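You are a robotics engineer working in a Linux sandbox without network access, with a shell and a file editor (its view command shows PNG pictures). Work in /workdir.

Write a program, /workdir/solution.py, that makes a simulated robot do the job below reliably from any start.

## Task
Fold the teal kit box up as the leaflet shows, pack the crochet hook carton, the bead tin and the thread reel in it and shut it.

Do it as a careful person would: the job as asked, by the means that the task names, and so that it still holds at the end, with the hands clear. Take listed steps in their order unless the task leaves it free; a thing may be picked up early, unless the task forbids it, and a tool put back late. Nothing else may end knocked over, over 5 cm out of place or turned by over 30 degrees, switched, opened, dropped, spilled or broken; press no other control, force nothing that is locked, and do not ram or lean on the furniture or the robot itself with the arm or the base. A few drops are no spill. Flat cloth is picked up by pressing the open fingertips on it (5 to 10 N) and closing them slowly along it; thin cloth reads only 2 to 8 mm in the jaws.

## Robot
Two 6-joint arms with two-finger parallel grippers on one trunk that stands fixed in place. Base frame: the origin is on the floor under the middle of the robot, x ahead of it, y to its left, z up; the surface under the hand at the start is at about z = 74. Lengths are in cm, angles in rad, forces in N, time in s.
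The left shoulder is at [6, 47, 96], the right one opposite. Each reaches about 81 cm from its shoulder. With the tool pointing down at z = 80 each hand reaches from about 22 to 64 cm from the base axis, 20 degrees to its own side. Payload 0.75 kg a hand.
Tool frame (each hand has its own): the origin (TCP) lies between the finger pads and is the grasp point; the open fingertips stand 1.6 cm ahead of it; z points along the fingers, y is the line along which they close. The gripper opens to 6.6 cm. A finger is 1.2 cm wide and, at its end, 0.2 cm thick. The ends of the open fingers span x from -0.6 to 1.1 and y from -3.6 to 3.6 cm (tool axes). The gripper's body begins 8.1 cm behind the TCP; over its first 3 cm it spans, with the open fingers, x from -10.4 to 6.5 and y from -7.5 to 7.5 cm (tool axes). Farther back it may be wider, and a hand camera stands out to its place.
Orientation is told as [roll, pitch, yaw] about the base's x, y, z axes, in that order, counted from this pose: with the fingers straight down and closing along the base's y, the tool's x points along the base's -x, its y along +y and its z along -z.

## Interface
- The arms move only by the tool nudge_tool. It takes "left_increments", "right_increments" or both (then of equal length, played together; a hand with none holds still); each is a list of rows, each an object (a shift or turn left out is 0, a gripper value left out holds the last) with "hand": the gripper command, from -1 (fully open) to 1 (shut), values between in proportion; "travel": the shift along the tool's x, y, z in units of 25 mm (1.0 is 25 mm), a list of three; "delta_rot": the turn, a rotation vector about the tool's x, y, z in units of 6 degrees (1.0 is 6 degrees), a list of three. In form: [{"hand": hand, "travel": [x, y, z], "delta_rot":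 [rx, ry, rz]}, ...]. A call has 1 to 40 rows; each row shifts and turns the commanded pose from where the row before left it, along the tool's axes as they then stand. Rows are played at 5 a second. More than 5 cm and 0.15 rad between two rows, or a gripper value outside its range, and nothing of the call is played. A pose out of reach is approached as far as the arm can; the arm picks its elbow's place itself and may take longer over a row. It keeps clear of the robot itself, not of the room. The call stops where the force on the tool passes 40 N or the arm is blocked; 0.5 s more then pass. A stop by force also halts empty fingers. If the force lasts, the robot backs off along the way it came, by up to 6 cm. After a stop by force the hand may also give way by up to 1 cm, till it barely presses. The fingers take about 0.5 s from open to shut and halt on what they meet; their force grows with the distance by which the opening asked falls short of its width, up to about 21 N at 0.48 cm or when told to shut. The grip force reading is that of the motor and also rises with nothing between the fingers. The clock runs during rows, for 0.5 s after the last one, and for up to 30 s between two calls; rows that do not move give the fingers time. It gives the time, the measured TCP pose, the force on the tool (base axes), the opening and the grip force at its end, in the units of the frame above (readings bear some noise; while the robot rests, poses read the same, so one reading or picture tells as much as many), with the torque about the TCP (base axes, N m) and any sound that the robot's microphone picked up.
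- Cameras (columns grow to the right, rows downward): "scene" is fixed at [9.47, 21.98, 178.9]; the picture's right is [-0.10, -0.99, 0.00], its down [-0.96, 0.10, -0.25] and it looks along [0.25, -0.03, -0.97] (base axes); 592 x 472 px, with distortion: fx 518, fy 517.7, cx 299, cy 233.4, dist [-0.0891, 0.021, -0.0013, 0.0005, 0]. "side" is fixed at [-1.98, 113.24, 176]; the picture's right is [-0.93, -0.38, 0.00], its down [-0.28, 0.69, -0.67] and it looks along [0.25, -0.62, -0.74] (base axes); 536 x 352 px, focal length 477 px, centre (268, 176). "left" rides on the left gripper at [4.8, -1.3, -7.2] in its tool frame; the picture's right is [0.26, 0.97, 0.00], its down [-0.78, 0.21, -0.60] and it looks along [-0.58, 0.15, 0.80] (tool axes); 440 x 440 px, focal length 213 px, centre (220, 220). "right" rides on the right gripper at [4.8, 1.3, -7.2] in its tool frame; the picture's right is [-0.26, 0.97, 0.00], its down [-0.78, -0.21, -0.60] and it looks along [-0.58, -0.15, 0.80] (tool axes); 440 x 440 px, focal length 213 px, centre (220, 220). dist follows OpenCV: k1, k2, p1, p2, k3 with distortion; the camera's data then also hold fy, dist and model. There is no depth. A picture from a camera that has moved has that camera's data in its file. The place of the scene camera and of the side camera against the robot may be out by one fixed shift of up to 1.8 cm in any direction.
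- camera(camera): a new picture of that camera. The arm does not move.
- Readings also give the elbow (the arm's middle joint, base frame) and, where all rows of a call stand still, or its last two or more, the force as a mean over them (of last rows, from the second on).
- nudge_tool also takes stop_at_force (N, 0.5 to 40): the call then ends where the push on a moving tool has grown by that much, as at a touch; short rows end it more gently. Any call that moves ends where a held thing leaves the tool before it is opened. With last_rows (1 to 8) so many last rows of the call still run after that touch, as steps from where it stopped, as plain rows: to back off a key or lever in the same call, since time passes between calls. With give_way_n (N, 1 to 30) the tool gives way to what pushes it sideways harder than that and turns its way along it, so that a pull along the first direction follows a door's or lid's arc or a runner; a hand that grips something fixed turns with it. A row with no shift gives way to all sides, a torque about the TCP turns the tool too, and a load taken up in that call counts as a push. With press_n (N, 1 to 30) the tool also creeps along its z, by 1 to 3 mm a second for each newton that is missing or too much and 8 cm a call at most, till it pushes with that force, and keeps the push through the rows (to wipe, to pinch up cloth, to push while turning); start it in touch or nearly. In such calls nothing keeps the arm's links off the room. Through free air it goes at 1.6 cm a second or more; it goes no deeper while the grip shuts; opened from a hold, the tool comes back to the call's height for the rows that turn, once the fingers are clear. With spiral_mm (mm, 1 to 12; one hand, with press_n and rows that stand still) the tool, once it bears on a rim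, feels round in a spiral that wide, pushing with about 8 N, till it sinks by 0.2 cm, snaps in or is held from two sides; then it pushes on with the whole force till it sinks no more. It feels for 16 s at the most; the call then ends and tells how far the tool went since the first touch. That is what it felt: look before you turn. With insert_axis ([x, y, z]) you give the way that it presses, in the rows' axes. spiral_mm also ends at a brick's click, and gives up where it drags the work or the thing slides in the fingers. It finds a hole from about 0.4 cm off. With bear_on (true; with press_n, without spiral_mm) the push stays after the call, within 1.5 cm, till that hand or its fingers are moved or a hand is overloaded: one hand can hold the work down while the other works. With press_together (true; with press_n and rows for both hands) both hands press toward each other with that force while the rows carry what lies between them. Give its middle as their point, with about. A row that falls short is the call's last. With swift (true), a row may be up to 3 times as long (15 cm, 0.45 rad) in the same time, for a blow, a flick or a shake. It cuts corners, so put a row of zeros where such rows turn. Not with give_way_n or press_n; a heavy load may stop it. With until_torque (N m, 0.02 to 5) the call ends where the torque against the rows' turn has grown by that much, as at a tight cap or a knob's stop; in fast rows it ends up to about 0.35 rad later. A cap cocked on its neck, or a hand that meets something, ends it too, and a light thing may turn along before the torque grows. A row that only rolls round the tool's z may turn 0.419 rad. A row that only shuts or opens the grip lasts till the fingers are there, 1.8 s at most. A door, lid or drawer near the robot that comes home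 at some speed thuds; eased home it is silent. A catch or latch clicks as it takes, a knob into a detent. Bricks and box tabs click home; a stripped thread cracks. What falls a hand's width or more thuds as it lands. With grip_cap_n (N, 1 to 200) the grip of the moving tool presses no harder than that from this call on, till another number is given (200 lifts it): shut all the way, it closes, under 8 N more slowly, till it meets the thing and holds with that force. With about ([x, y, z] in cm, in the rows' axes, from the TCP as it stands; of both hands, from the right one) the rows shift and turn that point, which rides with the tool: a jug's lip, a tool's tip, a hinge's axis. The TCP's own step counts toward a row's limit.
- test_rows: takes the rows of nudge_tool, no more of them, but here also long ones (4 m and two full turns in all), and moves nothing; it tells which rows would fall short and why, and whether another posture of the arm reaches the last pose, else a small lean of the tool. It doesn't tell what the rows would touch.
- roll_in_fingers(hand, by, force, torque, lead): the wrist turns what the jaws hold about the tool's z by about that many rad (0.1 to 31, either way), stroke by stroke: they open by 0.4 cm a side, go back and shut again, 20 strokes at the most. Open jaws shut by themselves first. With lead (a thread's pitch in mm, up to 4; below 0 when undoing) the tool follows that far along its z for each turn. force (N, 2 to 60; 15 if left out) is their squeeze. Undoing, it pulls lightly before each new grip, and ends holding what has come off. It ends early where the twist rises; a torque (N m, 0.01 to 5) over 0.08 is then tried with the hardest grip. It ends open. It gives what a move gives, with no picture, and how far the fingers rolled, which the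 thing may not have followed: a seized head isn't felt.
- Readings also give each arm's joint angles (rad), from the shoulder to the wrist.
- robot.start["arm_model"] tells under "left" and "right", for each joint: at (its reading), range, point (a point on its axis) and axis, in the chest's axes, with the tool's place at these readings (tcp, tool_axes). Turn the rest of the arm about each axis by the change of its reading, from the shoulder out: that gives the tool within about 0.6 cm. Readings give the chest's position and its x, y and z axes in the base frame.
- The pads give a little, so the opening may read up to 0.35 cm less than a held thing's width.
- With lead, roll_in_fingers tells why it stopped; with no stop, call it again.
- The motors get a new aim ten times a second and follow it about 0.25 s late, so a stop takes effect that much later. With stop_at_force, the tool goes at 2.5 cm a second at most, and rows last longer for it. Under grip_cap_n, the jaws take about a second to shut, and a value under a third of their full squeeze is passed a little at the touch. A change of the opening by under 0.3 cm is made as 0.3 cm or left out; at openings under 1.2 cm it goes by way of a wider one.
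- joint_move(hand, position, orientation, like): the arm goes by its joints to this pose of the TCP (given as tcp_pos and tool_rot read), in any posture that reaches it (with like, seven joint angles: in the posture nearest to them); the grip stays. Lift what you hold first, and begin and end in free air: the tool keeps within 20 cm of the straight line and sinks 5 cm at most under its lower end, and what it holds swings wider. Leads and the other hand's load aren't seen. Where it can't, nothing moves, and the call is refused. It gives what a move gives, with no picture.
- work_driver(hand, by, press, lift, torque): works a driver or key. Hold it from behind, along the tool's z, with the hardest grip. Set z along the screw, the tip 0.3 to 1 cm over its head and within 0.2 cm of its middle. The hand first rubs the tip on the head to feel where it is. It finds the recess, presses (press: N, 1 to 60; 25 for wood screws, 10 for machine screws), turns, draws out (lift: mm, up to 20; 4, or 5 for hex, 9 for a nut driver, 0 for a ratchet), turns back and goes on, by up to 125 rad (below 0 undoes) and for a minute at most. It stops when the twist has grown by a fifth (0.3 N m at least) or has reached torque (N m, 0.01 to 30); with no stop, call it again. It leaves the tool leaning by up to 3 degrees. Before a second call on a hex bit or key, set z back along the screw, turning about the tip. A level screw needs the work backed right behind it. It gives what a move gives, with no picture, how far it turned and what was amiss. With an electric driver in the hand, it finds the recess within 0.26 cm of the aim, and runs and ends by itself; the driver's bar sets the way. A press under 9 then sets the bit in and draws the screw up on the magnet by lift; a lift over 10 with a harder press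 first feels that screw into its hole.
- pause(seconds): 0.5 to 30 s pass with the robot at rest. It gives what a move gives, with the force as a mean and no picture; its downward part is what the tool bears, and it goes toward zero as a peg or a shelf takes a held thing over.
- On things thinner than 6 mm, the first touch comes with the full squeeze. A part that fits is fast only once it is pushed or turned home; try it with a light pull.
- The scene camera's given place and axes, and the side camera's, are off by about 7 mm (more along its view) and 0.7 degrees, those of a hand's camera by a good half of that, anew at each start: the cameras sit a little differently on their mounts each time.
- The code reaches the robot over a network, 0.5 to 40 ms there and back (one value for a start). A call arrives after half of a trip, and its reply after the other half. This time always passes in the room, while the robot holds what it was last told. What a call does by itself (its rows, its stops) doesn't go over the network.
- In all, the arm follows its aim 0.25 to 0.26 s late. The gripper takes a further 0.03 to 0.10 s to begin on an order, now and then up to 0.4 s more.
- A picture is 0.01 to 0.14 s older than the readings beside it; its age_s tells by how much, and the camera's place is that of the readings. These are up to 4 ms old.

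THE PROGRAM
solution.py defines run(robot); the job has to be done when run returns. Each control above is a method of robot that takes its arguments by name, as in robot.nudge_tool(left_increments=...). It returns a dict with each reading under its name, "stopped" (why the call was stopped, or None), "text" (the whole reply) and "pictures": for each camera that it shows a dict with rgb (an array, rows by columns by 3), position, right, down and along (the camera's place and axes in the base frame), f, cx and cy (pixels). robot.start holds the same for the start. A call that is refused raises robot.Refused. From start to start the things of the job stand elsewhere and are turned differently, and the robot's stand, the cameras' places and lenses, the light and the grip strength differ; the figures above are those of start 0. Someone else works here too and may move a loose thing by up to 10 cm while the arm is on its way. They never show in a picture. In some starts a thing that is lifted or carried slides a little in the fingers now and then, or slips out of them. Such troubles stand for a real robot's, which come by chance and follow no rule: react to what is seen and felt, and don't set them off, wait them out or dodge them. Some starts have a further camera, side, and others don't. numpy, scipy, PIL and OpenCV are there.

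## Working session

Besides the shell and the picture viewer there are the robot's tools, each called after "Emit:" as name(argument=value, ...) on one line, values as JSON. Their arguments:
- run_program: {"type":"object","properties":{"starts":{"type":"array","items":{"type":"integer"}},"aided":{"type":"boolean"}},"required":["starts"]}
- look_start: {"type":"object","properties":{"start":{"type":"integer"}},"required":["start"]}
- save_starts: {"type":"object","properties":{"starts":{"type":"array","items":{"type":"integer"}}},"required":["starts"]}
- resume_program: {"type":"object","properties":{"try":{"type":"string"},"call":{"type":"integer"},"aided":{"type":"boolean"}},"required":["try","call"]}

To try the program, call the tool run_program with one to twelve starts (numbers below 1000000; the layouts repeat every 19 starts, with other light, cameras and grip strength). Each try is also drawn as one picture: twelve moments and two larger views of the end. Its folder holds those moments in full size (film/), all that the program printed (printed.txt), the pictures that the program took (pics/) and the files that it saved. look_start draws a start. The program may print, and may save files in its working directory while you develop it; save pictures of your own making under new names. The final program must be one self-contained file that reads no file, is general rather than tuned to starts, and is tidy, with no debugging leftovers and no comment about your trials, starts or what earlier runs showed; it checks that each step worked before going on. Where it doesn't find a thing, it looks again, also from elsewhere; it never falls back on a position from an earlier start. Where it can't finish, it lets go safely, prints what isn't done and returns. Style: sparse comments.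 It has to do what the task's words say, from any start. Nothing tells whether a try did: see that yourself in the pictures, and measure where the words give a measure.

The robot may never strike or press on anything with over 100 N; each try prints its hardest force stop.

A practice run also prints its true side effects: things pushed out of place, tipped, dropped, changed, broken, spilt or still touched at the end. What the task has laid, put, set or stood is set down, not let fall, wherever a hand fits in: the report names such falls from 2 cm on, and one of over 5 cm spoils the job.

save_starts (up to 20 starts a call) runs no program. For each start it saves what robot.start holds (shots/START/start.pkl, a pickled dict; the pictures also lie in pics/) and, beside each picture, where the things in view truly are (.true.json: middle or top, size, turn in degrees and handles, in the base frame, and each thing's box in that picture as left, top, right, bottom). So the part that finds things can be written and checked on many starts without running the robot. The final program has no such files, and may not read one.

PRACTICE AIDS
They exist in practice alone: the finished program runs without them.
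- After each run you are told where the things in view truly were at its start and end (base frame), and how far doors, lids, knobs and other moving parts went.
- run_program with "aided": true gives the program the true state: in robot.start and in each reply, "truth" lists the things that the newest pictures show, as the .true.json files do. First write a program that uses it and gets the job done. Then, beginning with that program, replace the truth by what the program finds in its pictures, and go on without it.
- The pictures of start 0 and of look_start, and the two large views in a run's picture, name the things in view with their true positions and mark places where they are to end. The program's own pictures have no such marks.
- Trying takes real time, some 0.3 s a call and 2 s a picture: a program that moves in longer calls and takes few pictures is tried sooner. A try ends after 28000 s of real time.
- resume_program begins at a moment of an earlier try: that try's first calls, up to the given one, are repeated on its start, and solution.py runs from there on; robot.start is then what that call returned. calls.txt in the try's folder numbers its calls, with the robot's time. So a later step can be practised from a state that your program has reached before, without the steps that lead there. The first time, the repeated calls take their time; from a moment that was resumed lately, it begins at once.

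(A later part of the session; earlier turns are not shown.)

```bash
cd /workdir; cat runs/059_start37/trace.txt | grep -v "\. travel" | sed -E 's/ (fw|t|iw|ns|fs|nfe|ffe|nbe|fbe)=[0-9]+//g' | cut -c1-170 | head -80
```

```text
602 == 12 shut the lid
605   BLIND sr q0.22 0.19 23 c0 (38.7 -1.0 1) d(0.10 -0.16 -0.3) bw 88~2[8] l 90~6[13] fl 86~4[81] 
605   BLIND sr q0.22 0.20 29 c0 (38.7 -1.0 1) d(0.10 -0.16 -0.3) bw 88~3[8] l 64~8[13] fl 78~8[81] 
605   SEE sr q0.05 0.00 1 c161 (38.7 -1.1 1) d(0.10 -0.28 -0.2) bw 10~3[8] l 8~4[13] fl 83~3[81] 
605   SEE sr q0.05 0.00 14 c174 (38.7 -1.1 1) d(0.11 -0.24 -0.2) bw 5~4[8] l 16~5[13] fl 80~4[81] 
605 bear_on_front
607   . bear_on_front  R8 (0.12 -6.65 5.76) g4.03/1 F[-2, -12, 25] bw=8 l=13 fl=81 box [38.7, -0.7, 74.1] 1.0 t0
610   SEE sl q0.11 0.00 1 c371 (38.7 -1.1 0) d(0.15 -0.24 -0.5) bw 9~2[8] l 10~3[13] fl 81~1[81] 
610 bring_lid_over
612   . bring_lid_over  L40 (0.06 2.60 13.32) g0.00/24 F[-9, 10, 4] bw=88 l=41 fl=81 nw=93 box [38.7, -0.6, 74.1] 1.0 t0
613   . bring_lid_over  L3 (0.07 1.37 11.60) g0.00/24 F[-9, 9, 5] bw=90 l=50 fl=81 nw=93 box [38.7, -0.6, 74.1] 1.0 t0
614   . bring_lid_over  L3 (0.06 0.88 10.25) g0.00/24 F[-5, 7, 5] bw=90 l=59 fl=81 nw=93 box [38.7, -0.6, 74.1] 1.0 t0
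615   .   R8 (0.07 -11.10 6.97) g4.00/0 F[8, 5, -8] bw=90 l=59 fl=81 nw=93 box [38.7, -0.6, 74.1] 1.0 t0
616   .   R5 (-0.29 -20.05 9.65) g4.00/0 F[9, 4, -9] bw=90 l=59 fl=81 nw=93 box [38.7, -0.6, 74.1] 1.0 t0
617   .   L13 (0.04 0.69 6.11) g0.00/24 F[-8, 8, 8] bw=90 l=86 nw=93 box [38.7, -0.6, 74.1] 1.0 t0
618   .   L11 (-0.06 12.70 17.61) g0.00/24 F[11, -8, -4] bw=48 l=43 fl=68 nw=93 box [38.7, -0.6, 74.1] 1.0 t0
622   BLIND sr q0.23 0.27 142 c0 (38.7 -1.1 0) d(0.15 -0.34 -0.5) bw 88~2[49] l 90~6[43] fl 86~4[68] 
622   BLIND sr q0.09 0.02 69 c0 (38.7 -1.1 0) d(0.15 -0.34 -0.5) bw 88~3[49] l 64~8[43] fl 78~8[68] 
622   SEE sr q0.08 0.00 47 c208 (38.7 -1.1 1) d(0.08 -0.35 -0.2) bw 50~3[49] l 40~3[43] fl 79~4[68] 
622   SEE sr q0.07 0.00 1 c161 (38.7 -1.0 1) d(0.08 -0.24 -0.3) bw 49~4[49] l 42~4[43] fl 77~4[68] 
623   .   L3 (-9.80 45.65 22.59) g6.61/0 F[7, -1, 1] bw=49 l=43 fl=68 nw=93 box [38.7, -0.6, 74.1] 1.0 t0
624   .   R3 (-1.02 -35.13 15.98) g6.61/0 F[-7, 1, 2] bw=49 l=43 fl=68 nw=93 box [38.7, -0.6, 74.1] 1.0 t0
626   BLIND sr q0.27 0.28 110 c0 (38.7 -1.0 1) d(0.08 -0.24 -0.3) bw 88~2[49] l 90~6[43] fl 86~4[68] 
626   BLIND sr q0.10 0.02 67 c0 (38.7 -1.0 1) d(0.08 -0.24 -0.3) bw 88~3[49] l 64~8[43] fl 78~8[68] 
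626   SEE sr q0.09 0.00 46 c210 (38.7 -1.1 1) d(0.16 -0.34 -0.1) bw 53~3[49] l 37~3[43] fl 80~4[68] 
626   SEE sr q0.07 0.00 1 c162 (38.7 -1.0 1) d(0.14 -0.24 -0.1) bw 51~3[49] l 41~4[43] fl 78~4[68] 
626 bear_on_front
628   . bear_on_front  R8 (0.22 -6.78 5.80) g3.94/0 F[0, -7, 22] bw=48 nw=93 box [38.7, -0.6, 74.1] 1.0 t0
631   SEE sl q0.13 0.01 1 c289 (38.8 -1.0 0) d(0.20 -0.23 -0.7) bw 48~1[48] l 43~1[43] fl 75~2[68] 
631 bring_lid_over
633   . bring_lid_over  L15 (0.18 8.79 4.66) g0.00/26 F[-9, 11, 6] bw=90 l=43 fl=68 box [38.7, -0.6, 74.1] 1.0 t0
634   . bring_lid_over  L11 (0.03 6.00 6.42) g6.58/0 F[-2, 3, -5] bw=87 l=62 fl=68 nw=93 box [38.9, -1.1, 74.1] -1.0 t0
635   . bring_lid_over  L8 (-0.12 2.55 9.35) g0.00/26 F[1, -2, 4] bw=86 l=58 fl=76 nw=93 box [39.1, -2.0, 74.1] -2.0 t0
636   . bring_lid_over  L4 (0.03 0.87 10.34) g0.00/25 F[-8, 9, 4] bw=85 l=61 fl=76 nw=93 box [39.1, -2.0, 74.1] -2.0 t0
637   .   R8 (-0.30 -11.06 7.09) g4.00/0 F[9, 6, -9] bw=85 l=61 fl=76 nw=93 box [39.0, -2.0, 74.1] -2.0 t0
637 tuck_flap
638   . tuck_flap  R5 (0.00 -12.77 10.87) g4.00/0 F[-1, -1, -7] bw=85 l=61 fl=76 nw=93 box [39.0, -2.0, 74.1] -2.0 t0
639   . tuck_flap  L3 (-0.04 0.78 9.19) g0.00/26 F[-7, 6, 4] bw=86 l=67 fl=76 nw=93 box [39.0, -2.0, 74.1] -2.0 t0
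641   SEE sr q0.08 0.01 13 c337 (39.0 -2.2 -2) d(0.08 -0.01 0.1) bw 84~1[86] l 68~1[67] fl 79~2[76] 
642   . tuck_flap  R9 (0.09 -6.76 8.50) g4.00/0 F[-7, -6, 6] bw=86 l=67 fl=100 nw=93 box [39.0, -2.0, 74.1] -2.0 t0
643   . tuck_flap  L5 (0.08 0.81 6.95) g0.00/26 F[-10, 10, 6] R5 (-0.05 -7.85 5.98) g4.00/0 F[0, 1, 4] bw=87 l=83 fl=93 nw=93 box [39.1, -2.0, 74.1] -2.0 t0
644   . tuck_flap  R5 (-0.49 -14.21 11.58) g4.00/0 F[8, 6, -8] bw=87 l=84 fl=93 nw=93 box [39.1, -2.0, 74.1] -2.0 t0
645   . tuck_flap  L4 (0.03 0.83 5.85) g0.00/25 F[-8, 7, 6] bw=88 l=91 fl=89 nw=93 box [39.1, -2.0, 74.1] -2.0 t0
646   .   L11 (-0.10 12.95 17.58) g0.00/26 F[11, -7, -5] bw=88 l=91 fl=88 nw=93 box [39.0, -2.0, 74.1] -2.0 t0
648   MISS right [-0.57  0.1  -0.3 ] 1.1
650   SEE sr q0.08 0.00 1 c151 (39.1 -2.2 -2) d(0.21 -0.07 -0.4) bw 87~2[88] l 91~4[91] fl 86~4[88] 
650   SEE sr q0.09 0.00 8 c160 (39.0 -1.9 -3) d(0.16 0.27 -0.7) bw 90~2[88] l 84~2[91] fl 77~3[88] 
650   BLIND sr q0.68 0.01 84 c0 (39.0 -2.2 -2) d(0.08 -0.01 0.1) bw 16~7[88] l 7~7[91] fl 78~6[88] 
650   SEE sr q0.09 0.00 31 c184 (39.0 -2.0 -3) d(0.15 0.21 -0.8) bw 89~3[88] l 85~3[91] fl 76~3[88] 
650 press_lid
651   MISS left [ 0.1   0.08 -0.7 ] 1.1
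652   . press_lid  L11 (-0.14 -4.60 5.39) g6.58/0 F[4, -5, 9] bw=88 l=94 fl=86 nw=93 box [39.0, -1.9, 74.1] -2.0 t0
653   . press_lid  L5 (-0.02 -4.67 10.50) g6.61/0 F[-1, 2, -6] bw=88 l=93 fl=86 nw=93 box [39.0, -1.9, 74.1] -2.0 t0
656   SEE sr q0.08 0.00 1 c151 (39.0 -2.2 -3) d(0.14 -0.13 -0.6) bw 87~2[88] l 91~4[93] fl 86~4[86] 
656   SEE sr q0.09 0.00 7 c160 (39.0 -1.8 -3) d(0.13 0.24 -1.1) bw 90~2[88] l 84~2[93] fl 76~4[86] 
656   BLIND sr q0.69 0.02 86 c0 (39.1 -2.2 -2) d(0.21 -0.17 -0.4) bw 16~7[88] l 7~7[93] fl 78~6[86] 
656   SEE sr q0.09 0.00 31 c184 (39.0 -1.9 -3) d(0.11 0.12 -0.8) bw 88~3[88] l 87~3[93] fl 74~3[86] 
656 -- calls 54 bw=88 l=93 fl=86 nw=93 box [39.0, -1.9, 74.1] -2.0 t0
```

```bash
cd /workdir && ls && wc -l src/*.py && cat mk.py | head -60
```

```text
core.py
data.py
dev.py
dry.py
ed.py
fl.py
fv.sh
mk.py
mk.sh
mock.py
montage.py
old
pics
pm.py
prim.py
rect.py
reg.py
rl.py
runs
shots
sm.py
solution.py
src
start0
t_a.py
t_b.py
t_c.py
t_cal1.py
t_cal2.py
t_d.py
t_d2.py
t_e.py
t_f.py
t_fit1.py
t_g.py
t_h.py
t_tip.py
t_top.py
t_x.py
te.py
ti.py
top.py
tr.py
v
vis.py
x_tuck.py
xlib.py
  164 src/a_geom.py
  188 src/b_model.py
  254 src/c_track.py
   95 src/d_items.py
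  211 src/e_hands.py
  313 src/f_bench.py
  449 src/g_fold.py
  110 src/h_job.py
 1784 total
#!/usr/bin/env python3
"""./mk.py final | ./mk.py [last=K] [resume=RUN first=K] [extra=file.py]"""
import sys,glob,pickle
src=''.join(open(f).read().rstrip('\n')+'\n\n\n' for f in sorted(glob.glob('/workdir/src/[a-z]_*.py'))).rstrip('\n')+'\n'
if sys.argv[1:]!=['final']:
    o=dict(a.split('=') for a in sys.argv[1:]); extra=open(o.pop('extra')).read() if 'extra' in o else ''
    o={k:int(v) if v.isdigit() and k!='resume' else v for k,v in o.items()}
    src+=open('/workdir/dev.py').read().replace('#OPTS','DEV.update(%r)'%o)+extra
    if 'resume' in o: print('resume at',[(f.split('/')[-2],pickle.load(open(f,'rb')).get(o['first'],[None])[0]) for f in sorted(glob.glob('/workdir/runs/%s/marks.pkl'%o['resume']))])
compile(src,'solution.py','exec'); open('/workdir/solution.py','w').write(src); print(src.count('\n'),'lines')
```

```bash
cd /workdir && cat src/a_geom.py src/b_model.py
```

```text
"""Folds the teal kit box, packs the carton, the tin and the reel in it and shuts it.

Lengths are in cm, forces in N, joint angles in rad and all other angles in degrees.
Box axes: u runs from the near side to the far side, v from the front wall to the lid, h up from the table.
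"""
import re
from collections import namedtuple
from copy import deepcopy
from functools import lru_cache

import cv2
import numpy as np
from scipy.spatial.transform import Rotation

TABLE = 74.0
UP = np.array([0.0, 0.0, 1.0])
FLAT = np.array([1.0, 1.0, 0.0])


class Setback(Exception):
    """A step did not go as planned and may be tried again."""


class Failure(Exception):
    """The job cannot be finished."""


def vec(*values):
    return np.array(values, float)


def unit(v):
    return np.asarray(v, float) / np.linalg.norm(v)


def cos(deg):
    return np.cos(np.radians(deg))


def sin(deg):
    return np.sin(np.radians(deg))


def polar(deg):
    return vec(cos(deg), sin(deg))


def wrap(rad):
    return (rad + np.pi) % (2 * np.pi) - np.pi


def cross(a, b):
    return vec(a[1] * b[2] - a[2] * b[1], a[2] * b[0] - a[0] * b[2], a[0] * b[1] - a[1] * b[0])


def turned(rotvec):
    return cv2.Rodrigues(np.asarray(rotvec, float))[0]


def turn_of(R):
    return Rotation.from_matrix(R).as_rotvec()


def about(axis, deg):
    return turned(np.radians(deg) * np.asarray(axis, float))


def frame(z, y):
    z = unit(z)
    y = unit(y - z * (y @ z))
    return np.column_stack([cross(y, z), y, z])


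# ---------------------------------------------------------------- arm kinematics

SHOULDER = {'left': vec(6, 47, 96), 'right': vec(6, -47, 96)}
UPPER_ARM, FOREARM, TOOL, ELBOW_CRANK = 30.594, 30.0, 20.0, np.arctan2(6, 30)
STIFFNESS = vec(90, 265, 227, 12, 37, 10)
OPEN = 6.6


def forearm_axes(waist, slope):
    out = vec(np.cos(waist), np.sin(waist), 0)
    side = vec(-out[1], out[0], 0)
    along = out * np.cos(slope) + UP * np.sin(slope)
    return out, side, along, cross(side, along)


def forward(hand, q):
    lift = np.pi / 2 - q[1] - ELBOW_CRANK
    out, side, along, down = forearm_axes(q[0], lift - q[2])
    wrist = SHOULDER[hand] + UPPER_ARM * (out * np.cos(lift) + UP * np.sin(lift)) + FOREARM * along
    z = along * np.cos(q[4]) + np.sin(q[4]) * (down * np.cos(q[3]) + side * np.sin(q[3]))
    hinge = unit(cross(along, z))
    return wrist + TOOL * z, frame(z, hinge * np.cos(q[5]) + cross(z, hinge) * np.sin(q[5]))


def inverse(hand, p, R):
    """Joint angles for a TCP pose, or None beyond the arm's length."""
    z, y = R[:, 2], R[:, 1]
    w = p - TOOL * z - SHOULDER[hand]
    d = np.linalg.norm(w)
    if not 5 < d < UPPER_ARM + FOREARM - .05:
        return None
    waist = np.arctan2(w[1], w[0])
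    lift = np.arcsin(w[2] / d) + np.arccos((UPPER_ARM ** 2 + d * d - FOREARM ** 2) / (2 * UPPER_ARM * d))
    elbow = np.arccos((d * d - UPPER_ARM ** 2 - FOREARM ** 2) / (2 * UPPER_ARM * FOREARM))
    _, side, along, down = forearm_axes(waist, lift - elbow)
    hinge = unit(cross(along, z))
    return vec(waist, np.pi / 2 - lift - ELBOW_CRANK, elbow, np.arctan2(z @ side, z @ down),
               np.arccos(np.clip(z @ along, -1, 1)), np.arctan2(cross(hinge, y) @ z, hinge @ y))


def margin(hand, way):
    """How far the poses keep from the arm's limits, roughly in cm; below 0 they come close to one."""
    worst = 9.0
    for p, R, *_ in way:
        q = inverse(hand, p, R)
        if q is None:
            return -9.0
        reach = np.linalg.norm(p - TOOL * R[:, 2] - SHOULDER[hand])
        worst = min(worst, 57.3 - reach, 10 * (q[4] - .3), 10 * (2.05 - q[4]), 10 * (2.85 - abs(q[5])),
                    20 * (1.14 - q[1]))
    return worst


def friction_band(q):
    """Least and most by which weight and friction leave each joint off its command."""
    lift = np.pi / 2 - q[1] - ELBOW_CRANK
    slope = lift - q[2]
    hand = np.cos(slope) * np.cos(q[4]) + np.sin(slope) * np.sin(q[4]) * np.cos(q[3])
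    shoulder = np.cos(lift) + .6 * np.cos(slope) + .15 * hand
    elbow = np.cos(slope) + .25 * hand
    return (vec(-.002, -.0267 + .0136 * shoulder, -.0173 + .0105 * elbow, -.004, -.0055, -.004),
            vec(.004, -.0007 + .0257 * shoulder, .0032 + .0063 * elbow, .004, .0047, .004))


def wind_up(hand, q, force):
    """By how much to command each joint too far so that the tool pushes with this force."""
    if not force.any():
        return np.zeros(6)
    p = forward(hand, q)[0]
    return vec(*[(forward(hand, q + d)[0] - p) @ force * 100 for d in np.eye(6) * 1e-4]) / STIFFNESS


# A waypoint: TCP pose, jaw opening (None keeps it) and the force to push with.
Way = namedtuple('Way', 'p R gap force', defaults=(None, np.zeros(3)))


def tip_at(point, R, gap=None, force=0, y=0.0, x=.25):
    """The waypoint that brings the point (x, y) of the fingertips' plane to a place."""
    return Way(point - R @ vec(x, y, 1.6), R, gap, force + np.zeros(3))


def shifted(way, by):
    return way._replace(p=way.p + by)


def leaning(hand, point, lean, spin=0, bearing=0):
    """A tool orientation whose fingers point away from the shoulder by the angle lean."""
    out = about(UP, bearing) @ unit((point - SHOULDER[hand]) * FLAT)
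    return frame(out * sin(lean) - UP * cos(lean), cross(UP, out)) @ about(UP, spin)


# ---------------------------------------------------------------- the blank and how it looks

CARD = .15
Panel = namedtuple('Panel', 'parent hinge outward outline')


def blank():
    def panel(parent, hinge, outward, outline):
        return Panel(parent, vec(*hinge, 0), vec(*outward, 0), np.array(outline, float))

    def strip(parent, start, half):
        return panel(parent, (0, start), (0, np.sign(start)), half + [(-u, v) for u, v in half[::-1]])

    panels = {'base': strip(None, 0, [(8.6, -8.45), (8.6, 8.45)]),
              'front': strip('base', -8.45, [(8.6, -13.86), (8.6, -8.45)]),
              'top': strip('front', -13.86, [(8.6, -14.35), (8.6, -13.86)]),
              'inner': strip('top', -14.35, [(8.2, -19.6), (8.2, -14.35)]),
              'back': strip('base', 8.45, [(8.6, 8.45), (8.6, 13.85)]),
              'lid': strip('back', 13.85, [(8.25, 13.85), (8.25, 30.1)]),
              'flap': strip('lid', 30.1, [(7.8, 30.1), (7.8, 33), (6.6, 34.75)])}
    side = [(8.6, -8.22), (14, -8.22), (14, 8.22), (8.6, 8.22)]
    ear = [(8.75, 8.22), (14, 8.22), (14, 12.9), (12.8, 14.1), (8.75, 14.1)]
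    wing = [(8.25, 14.3), (9.55, 14.75), (10.95, 15.85), (12.05, 17.55), (12.95, 19.75), (12.95, 28.15), (8.25, 29.7)]
    for s, name in ((-1, 'near'), (1, 'far')):
        panels[name + ' side'] = panel('base', (8.6 * s, 0), (s, 0), np.array(side) * (s, 1))
        panels[name + ' wing'] = panel('lid', (8.25 * s, 0), (s, 0), np.array(wing) * (s, 1))
        for t, end in ((-1, ' front ear'), (1, ' back ear')):
            panels[name + end] = panel(name + ' side', (0, 8.22 * t), (0, t), np.array(ear) * (s, t))
    return panels


PANELS = blank()
FOLDS = [name for name in PANELS if name != 'base']


def cut_edges(name):
    """The free edges of a panel in short pieces: start, end and outward normal."""
    outline = PANELS[name].outline
    neighbours = [np.float32(p.outline) for n, p in PANELS.items() if n == PANELS[name].parent or p.parent == name]
    pieces = []
    for p, q in zip(outline, np.roll(outline, -1, 0)):
        normal = unit([q[1] - p[1], p[0] - q[0]])
        normal *= np.sign(normal @ (p - outline.mean(0)))
        ends = np.linspace(p, q, int(np.linalg.norm(q - p) / 1.5) + 2)
        for a, b in zip(ends, ends[1:]):
            beyond = tuple(map(float, (a + b) / 2 + .03 * normal))
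            if all(cv2.pointPolygonTest(other, beyond, False) <= 0 for other in neighbours):
                pieces.append([a, b, normal])
    return np.array(pieces).reshape(-1, 3, 2)


OUTLINES = np.array([np.pad(p.outline, ((0, 7 - len(p.outline)), (0, 0)), 'edge') for p in PANELS.values()])
CUTS = np.concatenate([cut_edges(name) for name in PANELS])
CUT_PANELS = np.concatenate([[n] * len(cut_edges(name)) for n, name in enumerate(PANELS)]).astype(int)


@lru_cache(4)
def folded(angles):
    """The panels' corners and normals and the cut edges in the box's axes, for a tuple of the folds' angles."""
    frames = {'base': (np.eye(3), vec(0, 0, .09))}
    for name, angle in zip(FOLDS, angles):
        panel = PANELS[name]
        R, t = frames[panel.parent]
        S = about(cross(panel.outward, UP), angle)
        frames[name] = R @ S, t + R @ (panel.hinge - S @ panel.hinge)
    R, t = map(np.array, zip(*frames.values()))
    axes = R.transpose(0, 2, 1)
    cuts = CUTS @ axes[CUT_PANELS, :2]
    return OUTLINES @ axes[:, :2] + t[:, None], axes[:, 2], cuts[:, :2] + t[CUT_PANELS, None], cuts[:, 2]


def in_front(polygon, near=1.5):
    if polygon[:, 2].min() >= near:
        return polygon
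    kept = []
    for p, q in zip(polygon, np.roll(polygon, -1, 0)):
        if p[2] >= near:
            kept.append(p)
        if (p[2] >= near) != (q[2] >= near):
            kept.append(p + (q - p) * (near - p[2]) / (q[2] - p[2]))
    return np.array(kept)


def disc(size):
    return cv2.getStructuringElement(cv2.MORPH_ELLIPSE, (size, size))


def shrunk(image, k):
    return cv2.resize(image, None, fx=1 / k, fy=1 / k, interpolation=cv2.INTER_AREA)


class Picture:
    """An undistorted picture, with where it is teal and where the robot does not hide the view."""

    def __init__(self, camera, data, joints=None):
        self.camera, self.joints, self.levels = camera, joints, {}
        self.K = np.array([[data['f'], 0, data['cx'] - .5], [0, data.get('fy', data['f']), data['cy'] - .5], [0, 0, 1]])
        self.rgb = data['rgb'] if data.get('dist') is None else cv2.undistort(data['rgb'], self.K, vec(*data['dist']))
        self.place = vec(*data['position'])
        self.axes = np.array([data['right'], data['down'], data['along']], float)
        r, g, b = cv2.split(np.float32(self.rgb))
        self.teal = np.clip(((np.minimum(g, 1.15 * b) - r) / (g + r + 12) - .06) / .22, 0, 1)
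        level = np.median(g[self.teal > .9]) if (self.teal > .9).sum() > 500 else 150
        dark = cv2.GaussianBlur(np.float32(self.rgb.max(2)), (0, 0), .8) < .42 * level
        dark &= cv2.GaussianBlur(self.teal, (0, 0), 1) < .6
        self.known = 1 - np.float32(cv2.dilate(cv2.morphologyEx(np.uint8(dark), cv2.MORPH_OPEN, disc(7)), disc(7)))

    def pixels(self, points):
        """Projects points given in the camera's axes."""
        return points[..., :2] / points[..., 2:] * np.diag(self.K)[:2] + self.K[:2, 2]

    def hide(self, balls):
        for centre, radius in balls:
            point = self.axes @ (centre - self.place)
            if point[2] > 2 * radius:
                size = self.K[0, 0] * radius * np.linalg.norm(point) / point[2] ** 2
                cv2.circle(self.known, np.int32(self.pixels(point)).tolist(), int(size) + 2, 0, -1)

    def cover(self, polygon):
        polygon = in_front(polygon)
        if len(polygon):
            cv2.fillConvexPoly(self.known, np.int32(self.pixels(polygon)), 0)

    def render(self, R, t, angles, k=1):
        """Where the card would show teal, k times smaller, if (R, t) led from the box's axes to the camera's."""
        size = np.array(self.teal.shape) // k
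        image = np.zeros(4 * size, np.uint8)

        def corners(points):
            return np.int32(np.round(((self.pixels(points) + .5) * 4 / k - .5) * 16))

        faces, normals, cuts, outward = (part @ R.T for part in folded(tuple(angles)))
        faces, cuts = faces + t, cuts + t
        heights = (faces[:, 0] * normals).sum(1)
        for face in faces - (CARD / 2 * np.sign(heights)[:, None] * normals)[:, None]:
            face = in_front(face)
            if len(face):
                cv2.fillConvexPoly(image, corners(face), 255, 8, 4)
        middles = cuts.mean(1)
        part = heights[:, None] / (normals @ middles.T + 1e-9)
        sides = np.cross(faces, np.roll(faces, -1, 1)) @ middles.T
        hidden = (part > 0) & ((1 - part) * middles[:, 2] > .05) & ((sides >= 0).all(1) | (sides <= 0).all(1))
        seen = ((outward * middles).sum(1) < 0) & (cuts[..., 2].min(1) > 1.5) & ~hidden.any(0)
        half = CARD / 2 * normals[CUT_PANELS, None]
        cv2.fillPoly(image, list(corners(np.hstack([cuts + half, cuts[:, ::-1] - half])[seen])), 0, 8, 4)
        return np.float32(shrunk(image, 4)) / 255

    def residual(self, R, t, angles, k):
        model = self.render(R, t, angles, k)
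        if k not in self.levels:
            teal, known = (shrunk(image[:k * model.shape[0], :k * model.shape[1]], k)
                           for image in (self.teal * self.known, self.known))
            self.levels[k] = teal / (known + 1e-6), known ** 3 * k ** 1.25 / 4
        teal, weight = self.levels[k]
        return cv2.GaussianBlur((model - teal) * weight, (5, 5), .9).ravel()

    def misfit(self, model):
        """The share of the model that is not teal, and the share of its fringe that is."""
        inside = model * self.known
        core = np.uint8(model > .5)
        fringe = (cv2.dilate(core, disc(15)) - cv2.dilate(core, disc(5))) * self.known
        return ((inside * (self.teal < .3)).sum() / (inside.sum() + 300),
                (fringe * (self.teal > .7)).sum() / (fringe.sum() + 300))


class Plan:
    """A top view of the table as a raster."""

    def __init__(self, low=(10, -55), high=(80, 80), per_cm=2):
        self.low, self.per_cm = vec(*low), per_cm
        self.xy = np.stack(np.meshgrid(*[np.arange(a, b, 1 / per_cm) for a, b in zip(low, high)], indexing='ij'), -1)

    def of(self, picture, image, place, axes, height=0.0):
        points = (np.dstack([self.xy, np.full(self.xy.shape[:2], TABLE + height)]) - place) @ axes.T
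        uv = np.float32(np.where(points[..., 2:] > 1, picture.pixels(points), -9))
        return cv2.remap(image, uv[..., 0], uv[..., 1], cv2.INTER_LINEAR)

    def cells(self, xy):
        return np.clip(np.int32(np.round((xy - self.low) * self.per_cm)), 0, np.array(self.xy.shape[:2]) - 1)

    def distances(self, areas):
        """How far each cell is from the nearest of the areas, each the hull of some points."""
        free = np.ones(self.xy.shape[:2], np.uint8)
        for area in areas:
            cv2.fillConvexPoly(free, cv2.convexHull(self.cells(area)[:, ::-1].copy()), 0)
        return cv2.distanceTransform(free, cv2.DIST_L2, 5) / self.per_cm
```

```bash
cd /workdir && cat src/c_track.py src/d_items.py
```

```text
# ---------------------------------------------------------------- tracking the box and the arms' errors

class Fit:
    """Matches the box to several pictures at once.

    It varies z: for each picture a shift and a turn of the box before the camera, and then the loose folds.
    """

    def __init__(self, tracker, pictures):
        self.tracker, self.pictures, self.first_fold = tracker, pictures, 6 * len(pictures)
        self.loose = [tracker.index[name][0] for name in FOLDS if tracker.spread(name) > 1.8]
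        self.sights = [tracker.sight(picture, tracker.state) for picture in pictures]
        self.pivots = [vec(0, 0, np.clip(t[2], 12, 200)) for _, t in self.sights]
        self.prior = self.linearised(tracker.state)[2]
        self.precision, self.z = np.linalg.inv(self.prior), np.zeros(len(self.prior))

    def coordinates(self, state):
        parts = []
        for picture, (R0, t0), pivot in zip(self.pictures, self.sights, self.pivots):
            R, t = self.tracker.sight(picture, state)
            S = R @ R0.T
            parts += [t - pivot - S @ (t0 - pivot), np.degrees(turn_of(S))]
        return np.concatenate(parts + [(state - self.tracker.state)[self.loose]])

    def linearised(self, state):
        """z at a state, its derivative by the state, and its covariance with the play in the arms."""
        here = self.coordinates(state)
        H = np.column_stack([self.coordinates(state + d) - here for d in np.eye(len(state)) * .01]) / .01
        return here, H, H @ (self.tracker.P + np.diag(self.tracker.play ** 2)) @ H.T

    def view(self, n, z):
        (R, t), pivot, shift, S = self.sights[n], self.pivots[n], z[6 * n:][:3], turned(np.radians(z[6 * n + 3:][:3]))
        state = self.tracker.state.copy()
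        state[self.loose] += z[self.first_fold:]
        return S @ R, S @ (t - pivot) + pivot + shift, self.tracker.angles(state)

    def residual(self, n, z, level):
        picture = self.pictures[n]
        return picture.residual(*self.view(n, z), level if picture.camera in SHOULDER else max(level // 2, 2))

    def cost(self, z, level):
        return z @ self.precision @ z + sum(np.square(self.residual(n, z, level)).sum() for n in range(len(self.pictures)))

    def descend(self, level, rounds):
        """Gauss-Newton on pictures that are level times smaller. Returns the information that they hold."""
        cost, unit_steps = self.cost(self.z, level), np.eye(len(self.z))
        for _ in range(rounds):
            information, slope = np.zeros_like(self.prior), self.precision @ self.z
            for n, picture in enumerate(self.pictures):
                own = np.r_[6 * n:6 * n + 6, self.first_fold:len(self.z)]
                cm = .35 * level * self.pivots[n][2] / picture.K[0, 0]
                steps = np.minimum(cm * np.r_[1, 1, 2, 5, 5, 3, [10] * len(self.loose)], 6)
                J = np.stack([self.residual(n, self.z + d, level) - self.residual(n, self.z - d, level)
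                              for d in steps[:, None] * unit_steps[own]]) / np.float32(2 * steps[:, None])
                information[np.ix_(own, own)] += J @ J.T
                slope[own] += J @ self.residual(n, self.z, level)
            start, before, dz = self.z, cost, -np.linalg.solve(information + self.precision, slope)
            for stride in (.3, 1, 2, 4):
                trial = self.cost(start + stride * dz, level)
                if trial >= cost:
                    break
                self.z, cost = start + stride * dz, trial
            if before - cost < .5:
                break
        return information

    def scan(self, level):
        """Tries each fold that is little known at all of its likely angles."""
        for i in range(self.first_fold, len(self.z)):
            reach = 2.5 * np.sqrt(self.prior[i, i])
            if reach > 10:
                trials = np.tile(self.z, (2 * int(reach / 4) + 2, 1))
                trials[1:, i] = np.linspace(-reach, reach, len(trials) - 1)
                self.z = min(trials, key=lambda z: self.cost(z, level))

    def solve(self):
        blur = min(4 * np.sqrt(np.trace(self.prior[6 * n:, 6 * n:][:2, :2])) * picture.K[0, 0] / self.pivots[n][2]
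                   for n, picture in enumerate(self.pictures))
        for level in (32, 16):
            if 3 * level < blur:
                self.descend(level, 5)
        for level in (8, 4):
            self.scan(level)
            self.descend(level, 7)
        return self.descend(2, 4)

    def misfit(self):
        """The worst shares of missing and of surplus teal, and how unlikely z is."""
        shares = [picture.misfit(picture.render(*self.view(n, self.z))) for n, picture in enumerate(self.pictures)]
        return np.r_[np.max(shares, 0), self.z @ self.precision @ self.z]


class Tracker:
    """A Kalman filter over the box's pose, its folds, the joints' offsets and the cameras' mounts."""

    # for each unknown, its spread at the start and its play from picture to picture
    UNKNOWNS = {'x': ([9], [0]), 'y': ([9], [0]), 'yaw': ([30], [0]), **{name: ([.05], [0]) for name in FOLDS},
                'scene': ([1.2] * 3 + [.7] * 3, [.07] * 3 + [.03] * 3),
                **{hand: ([1.2, 1.2, 1.2, 3.5, 2.5, 2.5, .4, .4, .5, .3, .3, .3],
                          [.1, .1, .1, .3, .25, .25, .06, .06, .06, .1, .1, .1]) for hand in SHOULDER}}

    def __init__(self):
        self.spreads, self.play = (np.concatenate(part) for part in zip(*self.UNKNOWNS.values()))
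        owners = np.array([name for name, (spreads, _) in self.UNKNOWNS.items() for _ in spreads])
        self.index = {name: np.flatnonzero(owners == name) for name in self.UNKNOWNS}
        self.mounts, self.cost = {}, 0.0
        self.restart((0, 0))

    def restart(self, centre):
        self.P = np.diag(self.spreads ** 2)
        self.state = np.r_[centre, np.zeros(len(self.P) - 2)]

    def __getitem__(self, name):
        return float(self.state[self.index[name][0]])

    def spread(self, name):
        return float(np.sqrt(self.P[self.index[name][0], self.index[name][0]]))

    def expect(self, name, value, spread):
        i = self.index[name][0]
        self.state[i], self.P[i], self.P[:, i] = value, 0, 0
        self.P[i, i] = spread ** 2

    def guess(self, values):
        for name, (value, spread) in values.items():
            self.expect(name, value, spread)

    def loosen(self, name, spread):
        self.expect(name, self[name], np.hypot(self.spread(name), spread))

    def jostle(self, shift=1.1, turn=2.5):
        for name, spread in (('x', shift), ('y', shift), ('yaw', turn)):
            self.loosen(name, spread)

    def doubt(self):
        self.jostle(2, 6)
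        for name in FOLDS:
            if abs(self[name]) > 3:
                self.expect(name, self[name], max(self.spread(name), 10))

    def settle(self, camera):
        """Takes a camera's calibration as final."""
        self.P[self.index[camera]], self.P[:, self.index[camera]] = 0, 0

    def offsets(self, hand):
        return np.radians(self.state[self.index[hand][:6]])

    @staticmethod
    def angles(state):
        return tuple(state[3:3 + len(FOLDS)])

    def corners(self):
        return folded(self.angles(self.state))[0]

    def height(self):
        return self.corners()[..., 2].max()

    def direction(self, u, v, h=0.0):
        return about(UP, self['yaw']) @ vec(u, v, h)

    def point(self, u, v, h=0.0):
        return vec(self['x'], self['y'], TABLE) + self.direction(u, v, h)

    def eye(self, picture, state=None):
        """The camera's true place and axes."""
        error = (self.state if state is None else state)[self.index[picture.camera]]
        place, axes = picture.place + error[-6:-3], picture.axes
        if picture.camera in SHOULDER:
            p, R = forward(picture.camera, picture.joints + np.radians(error[:6]))
            place, axes = self.mounts[picture.camera]
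            place, axes = p + R @ (place + error[-6:-3]), axes @ R.T
        return place, turned(np.radians(error[-3:])) @ axes

    def sight(self, picture, state):
        """Rotation and shift from the box's axes to the camera's."""
        place, axes = self.eye(picture, state)
        return axes @ about(UP, state[2]), axes @ (vec(state[0], state[1], TABLE) - place)

    def expected(self, picture):
        return picture.render(*self.sight(picture, self.state), self.angles(self.state))

    def fit_fingertips(self, hand, pictures):
        """Corrects a hand camera's mount by where it sees the open fingertips."""
        gray = np.float32(np.percentile([p.rgb.max(2) for p in pictures], 70, axis=0))
        rows = self.index[hand][6:]

        def pixel(point, error):
            place, axes = self.mounts[hand]
            return pictures[0].pixels(turned(np.radians(error[3:])) @ axes @ (point - place - error[:3]))

        for side in (-1, 1):
            tip, error = vec(.25, 3.46 * side, 1.6), self.state[rows]
            expected = pixel(tip, error)
            along = unit(expected - pixel(vec(.25, 3.9 * side, -.5), error))
            corner = np.int32(expected) - 45
            patch = cv2.resize(gray[corner[1]:corner[1] + 90, corner[0]:corner[0] + 90], None, fx=3, fy=3)
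            dark, light = np.percentile(patch, [8, 60])
            _, labels, stats, _ = cv2.connectedComponentsWithStats(np.uint8(patch <= dark + .4 * (light - dark)))
            finger = (np.argwhere(labels == 1 + stats[1:, 4].argmax())[:, ::-1] + .5) / 3 - .5 + corner
            seen = np.mean([finger[(finger @ about(UP, a)[:2, :2] @ along).argmax()] for a in (-42, 42)], 0)
            H = np.zeros((2, len(self.state)))
            H[:, rows] = np.column_stack([pixel(tip, error + d) - expected for d in np.eye(6) * .01]) / .01
            inverse_spread = np.linalg.inv(H @ self.P @ H.T + np.eye(2))
            if (seen - expected) @ inverse_spread @ (seen - expected) < 16:
                gain = self.P @ H.T @ inverse_spread
                self.state += gain @ (seen - expected)
                self.P -= gain @ H @ self.P

    def screen(self, picture):
        """Leaves out of a picture what the robot's platform covers and the print on the lid."""
        place, axes = self.eye(picture)
        picture.cover((np.array([(-30, -70, 77), (20.5, -70, 77), (20.5, 70, 77), (-30, 70, 77)]) - place) @ axes.T)
        R, t = self.sight(picture, self.state)
        lid, normal = (part[list(PANELS).index('lid')] @ R.T for part in folded(self.angles(self.state))[:2])
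        if normal @ (lid[0] + t) > 0:
            picture.cover(.84 * lid[:4] + .16 * lid[:4].mean(0) + t)

    def observe(self, *pictures):
        """Fits the box to pictures of one moment, each from another camera. Returns whether it fitted."""
        for picture in pictures:
            self.screen(picture)
        pictures = [picture for picture in pictures if (self.expected(picture) * picture.known).sum() > 1500]
        if not pictures:
            return False
        fit = Fit(self, pictures)
        information = fit.solve()
        if (fit.misfit() > (.2, .15, 35 + 10 * len(pictures))).any():
            return False
        state = self.state
        for _ in range(3):
            here, H, prior = fit.linearised(state)
            gain, precision = self.P @ H.T, np.linalg.inv(prior)
            state = self.state + gain @ precision @ (fit.z - here + H @ (state - self.state))
        self.state, self.cost = state, fit.cost(fit.z, 2)
        self.P -= gain @ (precision - precision @ np.linalg.inv(precision + information) @ precision) @ gain.T
        self.P = (self.P + self.P.T) / 2
        return True

    def search(self, picture, turns):
        """Moves the estimate to where the box's outline, turned by one of the turns, matches a picture best."""
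        plan = Plan()
        eye = self.eye(picture)
        found = plan.of(picture, (1.4 * picture.teal - .4) * picture.known, *eye)
        shape = plan.of(picture, self.expected(picture), *eye)
        centre = ((vec(self['x'], self['y']) - plan.low) * plan.per_cm)[::-1]
        best = None
        for turn in turns:
            warp = cv2.getRotationMatrix2D(tuple(centre), turn, 1)
            warp[:, 2] += 80 - centre
            score = cv2.filter2D(found, -1, cv2.warpAffine(shape, warp, (161, 161)), borderType=cv2.BORDER_CONSTANT)
            if best is None or score.max() > best[0]:
                best = score.max(), plan.xy[np.unravel_index(score.argmax(), score.shape)], turn
        _, (x, y), turn = best
        self.guess({'x': (x, 2), 'y': (y, 2), 'yaw': (self['yaw'] + turn, 4)})
# ---------------------------------------------------------------- the things to pack

# hues and size of the coloured part seen from above, its height, and the thing's length and width
Kind = namedtuple('Kind', 'hues size level length width')
KINDS = {'tin': Kind((318, 356), (4.3, 4.3), 1.8, 4.9, 4.9),
         'reel': Kind((250, 295), (2.7, 2.7), 1.8, 4.2, 4.2),
         'carton': Kind((38, 66), (14.3, 3.3), .85, 14, 2.6)}
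Spot = namedtuple('Spot', 'xy heading')


def sightings(name, picture, eye):
    """Patches of the thing's colour and size that stand out from their ground, as (misfit, spot), best first."""
    kind, plan, found = KINDS[name], Plan((14, -46), (76, 60), 6), []
    hsv = cv2.cvtColor(np.float32(cv2.GaussianBlur(picture.rgb, (0, 0), .6)), cv2.COLOR_RGB2HSV)

    def coloured(least, slack):
        image = cv2.inRange(hsv, (kind.hues[0] - slack, least, 35), (kind.hues[1] + slack, 1, 255))
        return np.uint8(plan.of(picture, image, *eye, kind.level) > 127)

    for least, bridged in ((.23, 7), (.38, 7), (.23, 1), (.3, 3)):
        faint, patches = coloured(.65 * least, 10), cv2.morphologyEx(coloured(least, 0), cv2.MORPH_CLOSE, disc(bridged))
        for contour in cv2.findContours(patches, cv2.RETR_EXTERNAL, cv2.CHAIN_APPROX_NONE)[0]:
            points = np.float32(contour[:, 0, ::-1] / plan.per_cm + plan.low)
            middle, sides, heading = cv2.minAreaRect(points)
            if min(sides) < 1.2 or cv2.contourArea(points) < .55 * np.prod(sides):
                continue
            misfit = np.hypot(*np.log((np.sort(sides)[::-1] + .2) / kind.size) * (1, .4 if name == 'carton' else 1))
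            rim, inside = (cv2.drawContours(np.zeros_like(faint), [contour], 0, 1, width) for width in (20, -1))
            if misfit < .45 and faint[(rim > 0) & (cv2.dilate(inside, disc(11)) == 0)].mean() < .35:
                found.append((misfit, Spot(vec(*middle), heading + 90 * (sides[1] > sides[0]))))
    return sorted(found, key=lambda sighting: sighting[0])


def spine(name, spot):
    """Points along a thing's middle, half its width from its outline."""
    reach = (KINDS[name].length - KINDS[name].width) / 2
    return spot.xy + np.outer(np.linspace(-reach, reach, int(reach) + 1), polar(spot.heading))


def room(points, name, spot):
    """The least distance from points on the table to a thing."""
    return np.linalg.norm(points[:, None] - spine(name, spot), axis=2).min() - KINDS[name].width / 2


def grip_axes(heading, tilt):
    """Tool axes with level jaws that close across the heading."""
    return about(UP, heading) @ frame(vec(sin(tilt), 0, -cos(tilt)), vec(0, 1, 0))


def hand_points(gap):
    """Points on the outside of the fingers and on the underside of the gripper, in tool axes."""
    points = [(.25 + a * wide, side * (gap / 2 + b * thick), z) for side in (-1, 1) for a in (-1, 0, 1) for b in (0, 1)
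              for z, wide, thick in ((1.6, .6, .2), (0, 1.2, .9), (-1.6, 1.8, 1.6), (-3.4, 2.5, 2.3))]
    for xs, ys, z in (((-2.8, 2.3), (-7.7, -4, 0, 4, 7.7), -7), ((-10.5, -8, -5.5), (-2.3, 0, 2.3), -9.6), ((4.4, 6.6), (-2.3, 0, 2.3), -6.4)):
        points += [(x, y, z) for x in xs for y in ys]
    return np.array(points)


class Relief(Plan):
    """How high the box, the other things and the robot's platform stand, with a narrow and with a wide berth."""

    def __init__(self, box, others):
        super().__init__(per_cm=4)
        heights = np.float32(25 * (self.xy[..., 0] < 19.3))
        shapes = [(box.point(0, 0)[:2] + corners[:, :2] @ about(UP, box['yaw'])[:2, :2].T, corners[:, 2].max(), .3)
                  for corners in box.corners() if corners[:, 2].max() > 1]
        shapes += [(spine(name, spot)[[0, -1]], 1.9, KINDS[name].width) for name, spot in others]
        for points, height, width in sorted(shapes, key=lambda shape: shape[1]):
            cells = self.cells(points)[:, ::-1].copy()
            cv2.fillConvexPoly(heights, cells, height)
            cv2.polylines(heights, [cells], True, height, int(width * self.per_cm))
        self.layers = [cv2.dilate(heights, disc(size)) for size in (3, 9)]

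    def crowding(self, points):
        cells, h = tuple(self.cells(points[:, :2]).T), points[:, 2] - TABLE
        return sum(weight * ((layer[cells] > 0) & (h < layer[cells] + more)).any()
                   for layer, more, weight in zip(self.layers, (0, .8), (1.5, .4)))


def grips(hand, name, here, there, relief):
    """How well a hand can take a thing here and set it down there, and its axes for both."""
    def rate(spot, R):
        ways = [tip_at(vec(*spot.xy, TABLE + h), R) for h in (.5, 7)]
        points = ways[0].p + hand_points(KINDS[name].width + (1.7 if spot is here else 1)) @ R.T
        return min(margin(hand, ways), .5) - relief.crowding(points) + .05 * R[:, 0] @ unit((SHOULDER[hand] - ways[0].p) * FLAT)

    def best(spot, tilt):
        headings = spot.heading + np.arange(0, 360, 180 if name == 'carton' else 22.5)
        return max(((rate(spot, R), R) for R in (grip_axes(h, tilt) for h in headings)), key=lambda pair: pair[0])

    options = []
    for tilt in (0, 10, -10, 20, -20, 30, -30, 40):
        taking, setting = best(here, tilt), best(there, tilt)
        options.append((taking[0] + setting[0] - 1 - .008 * abs(tilt), taking[1], setting[1]))
    return max(options, key=lambda option: option[0])
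```

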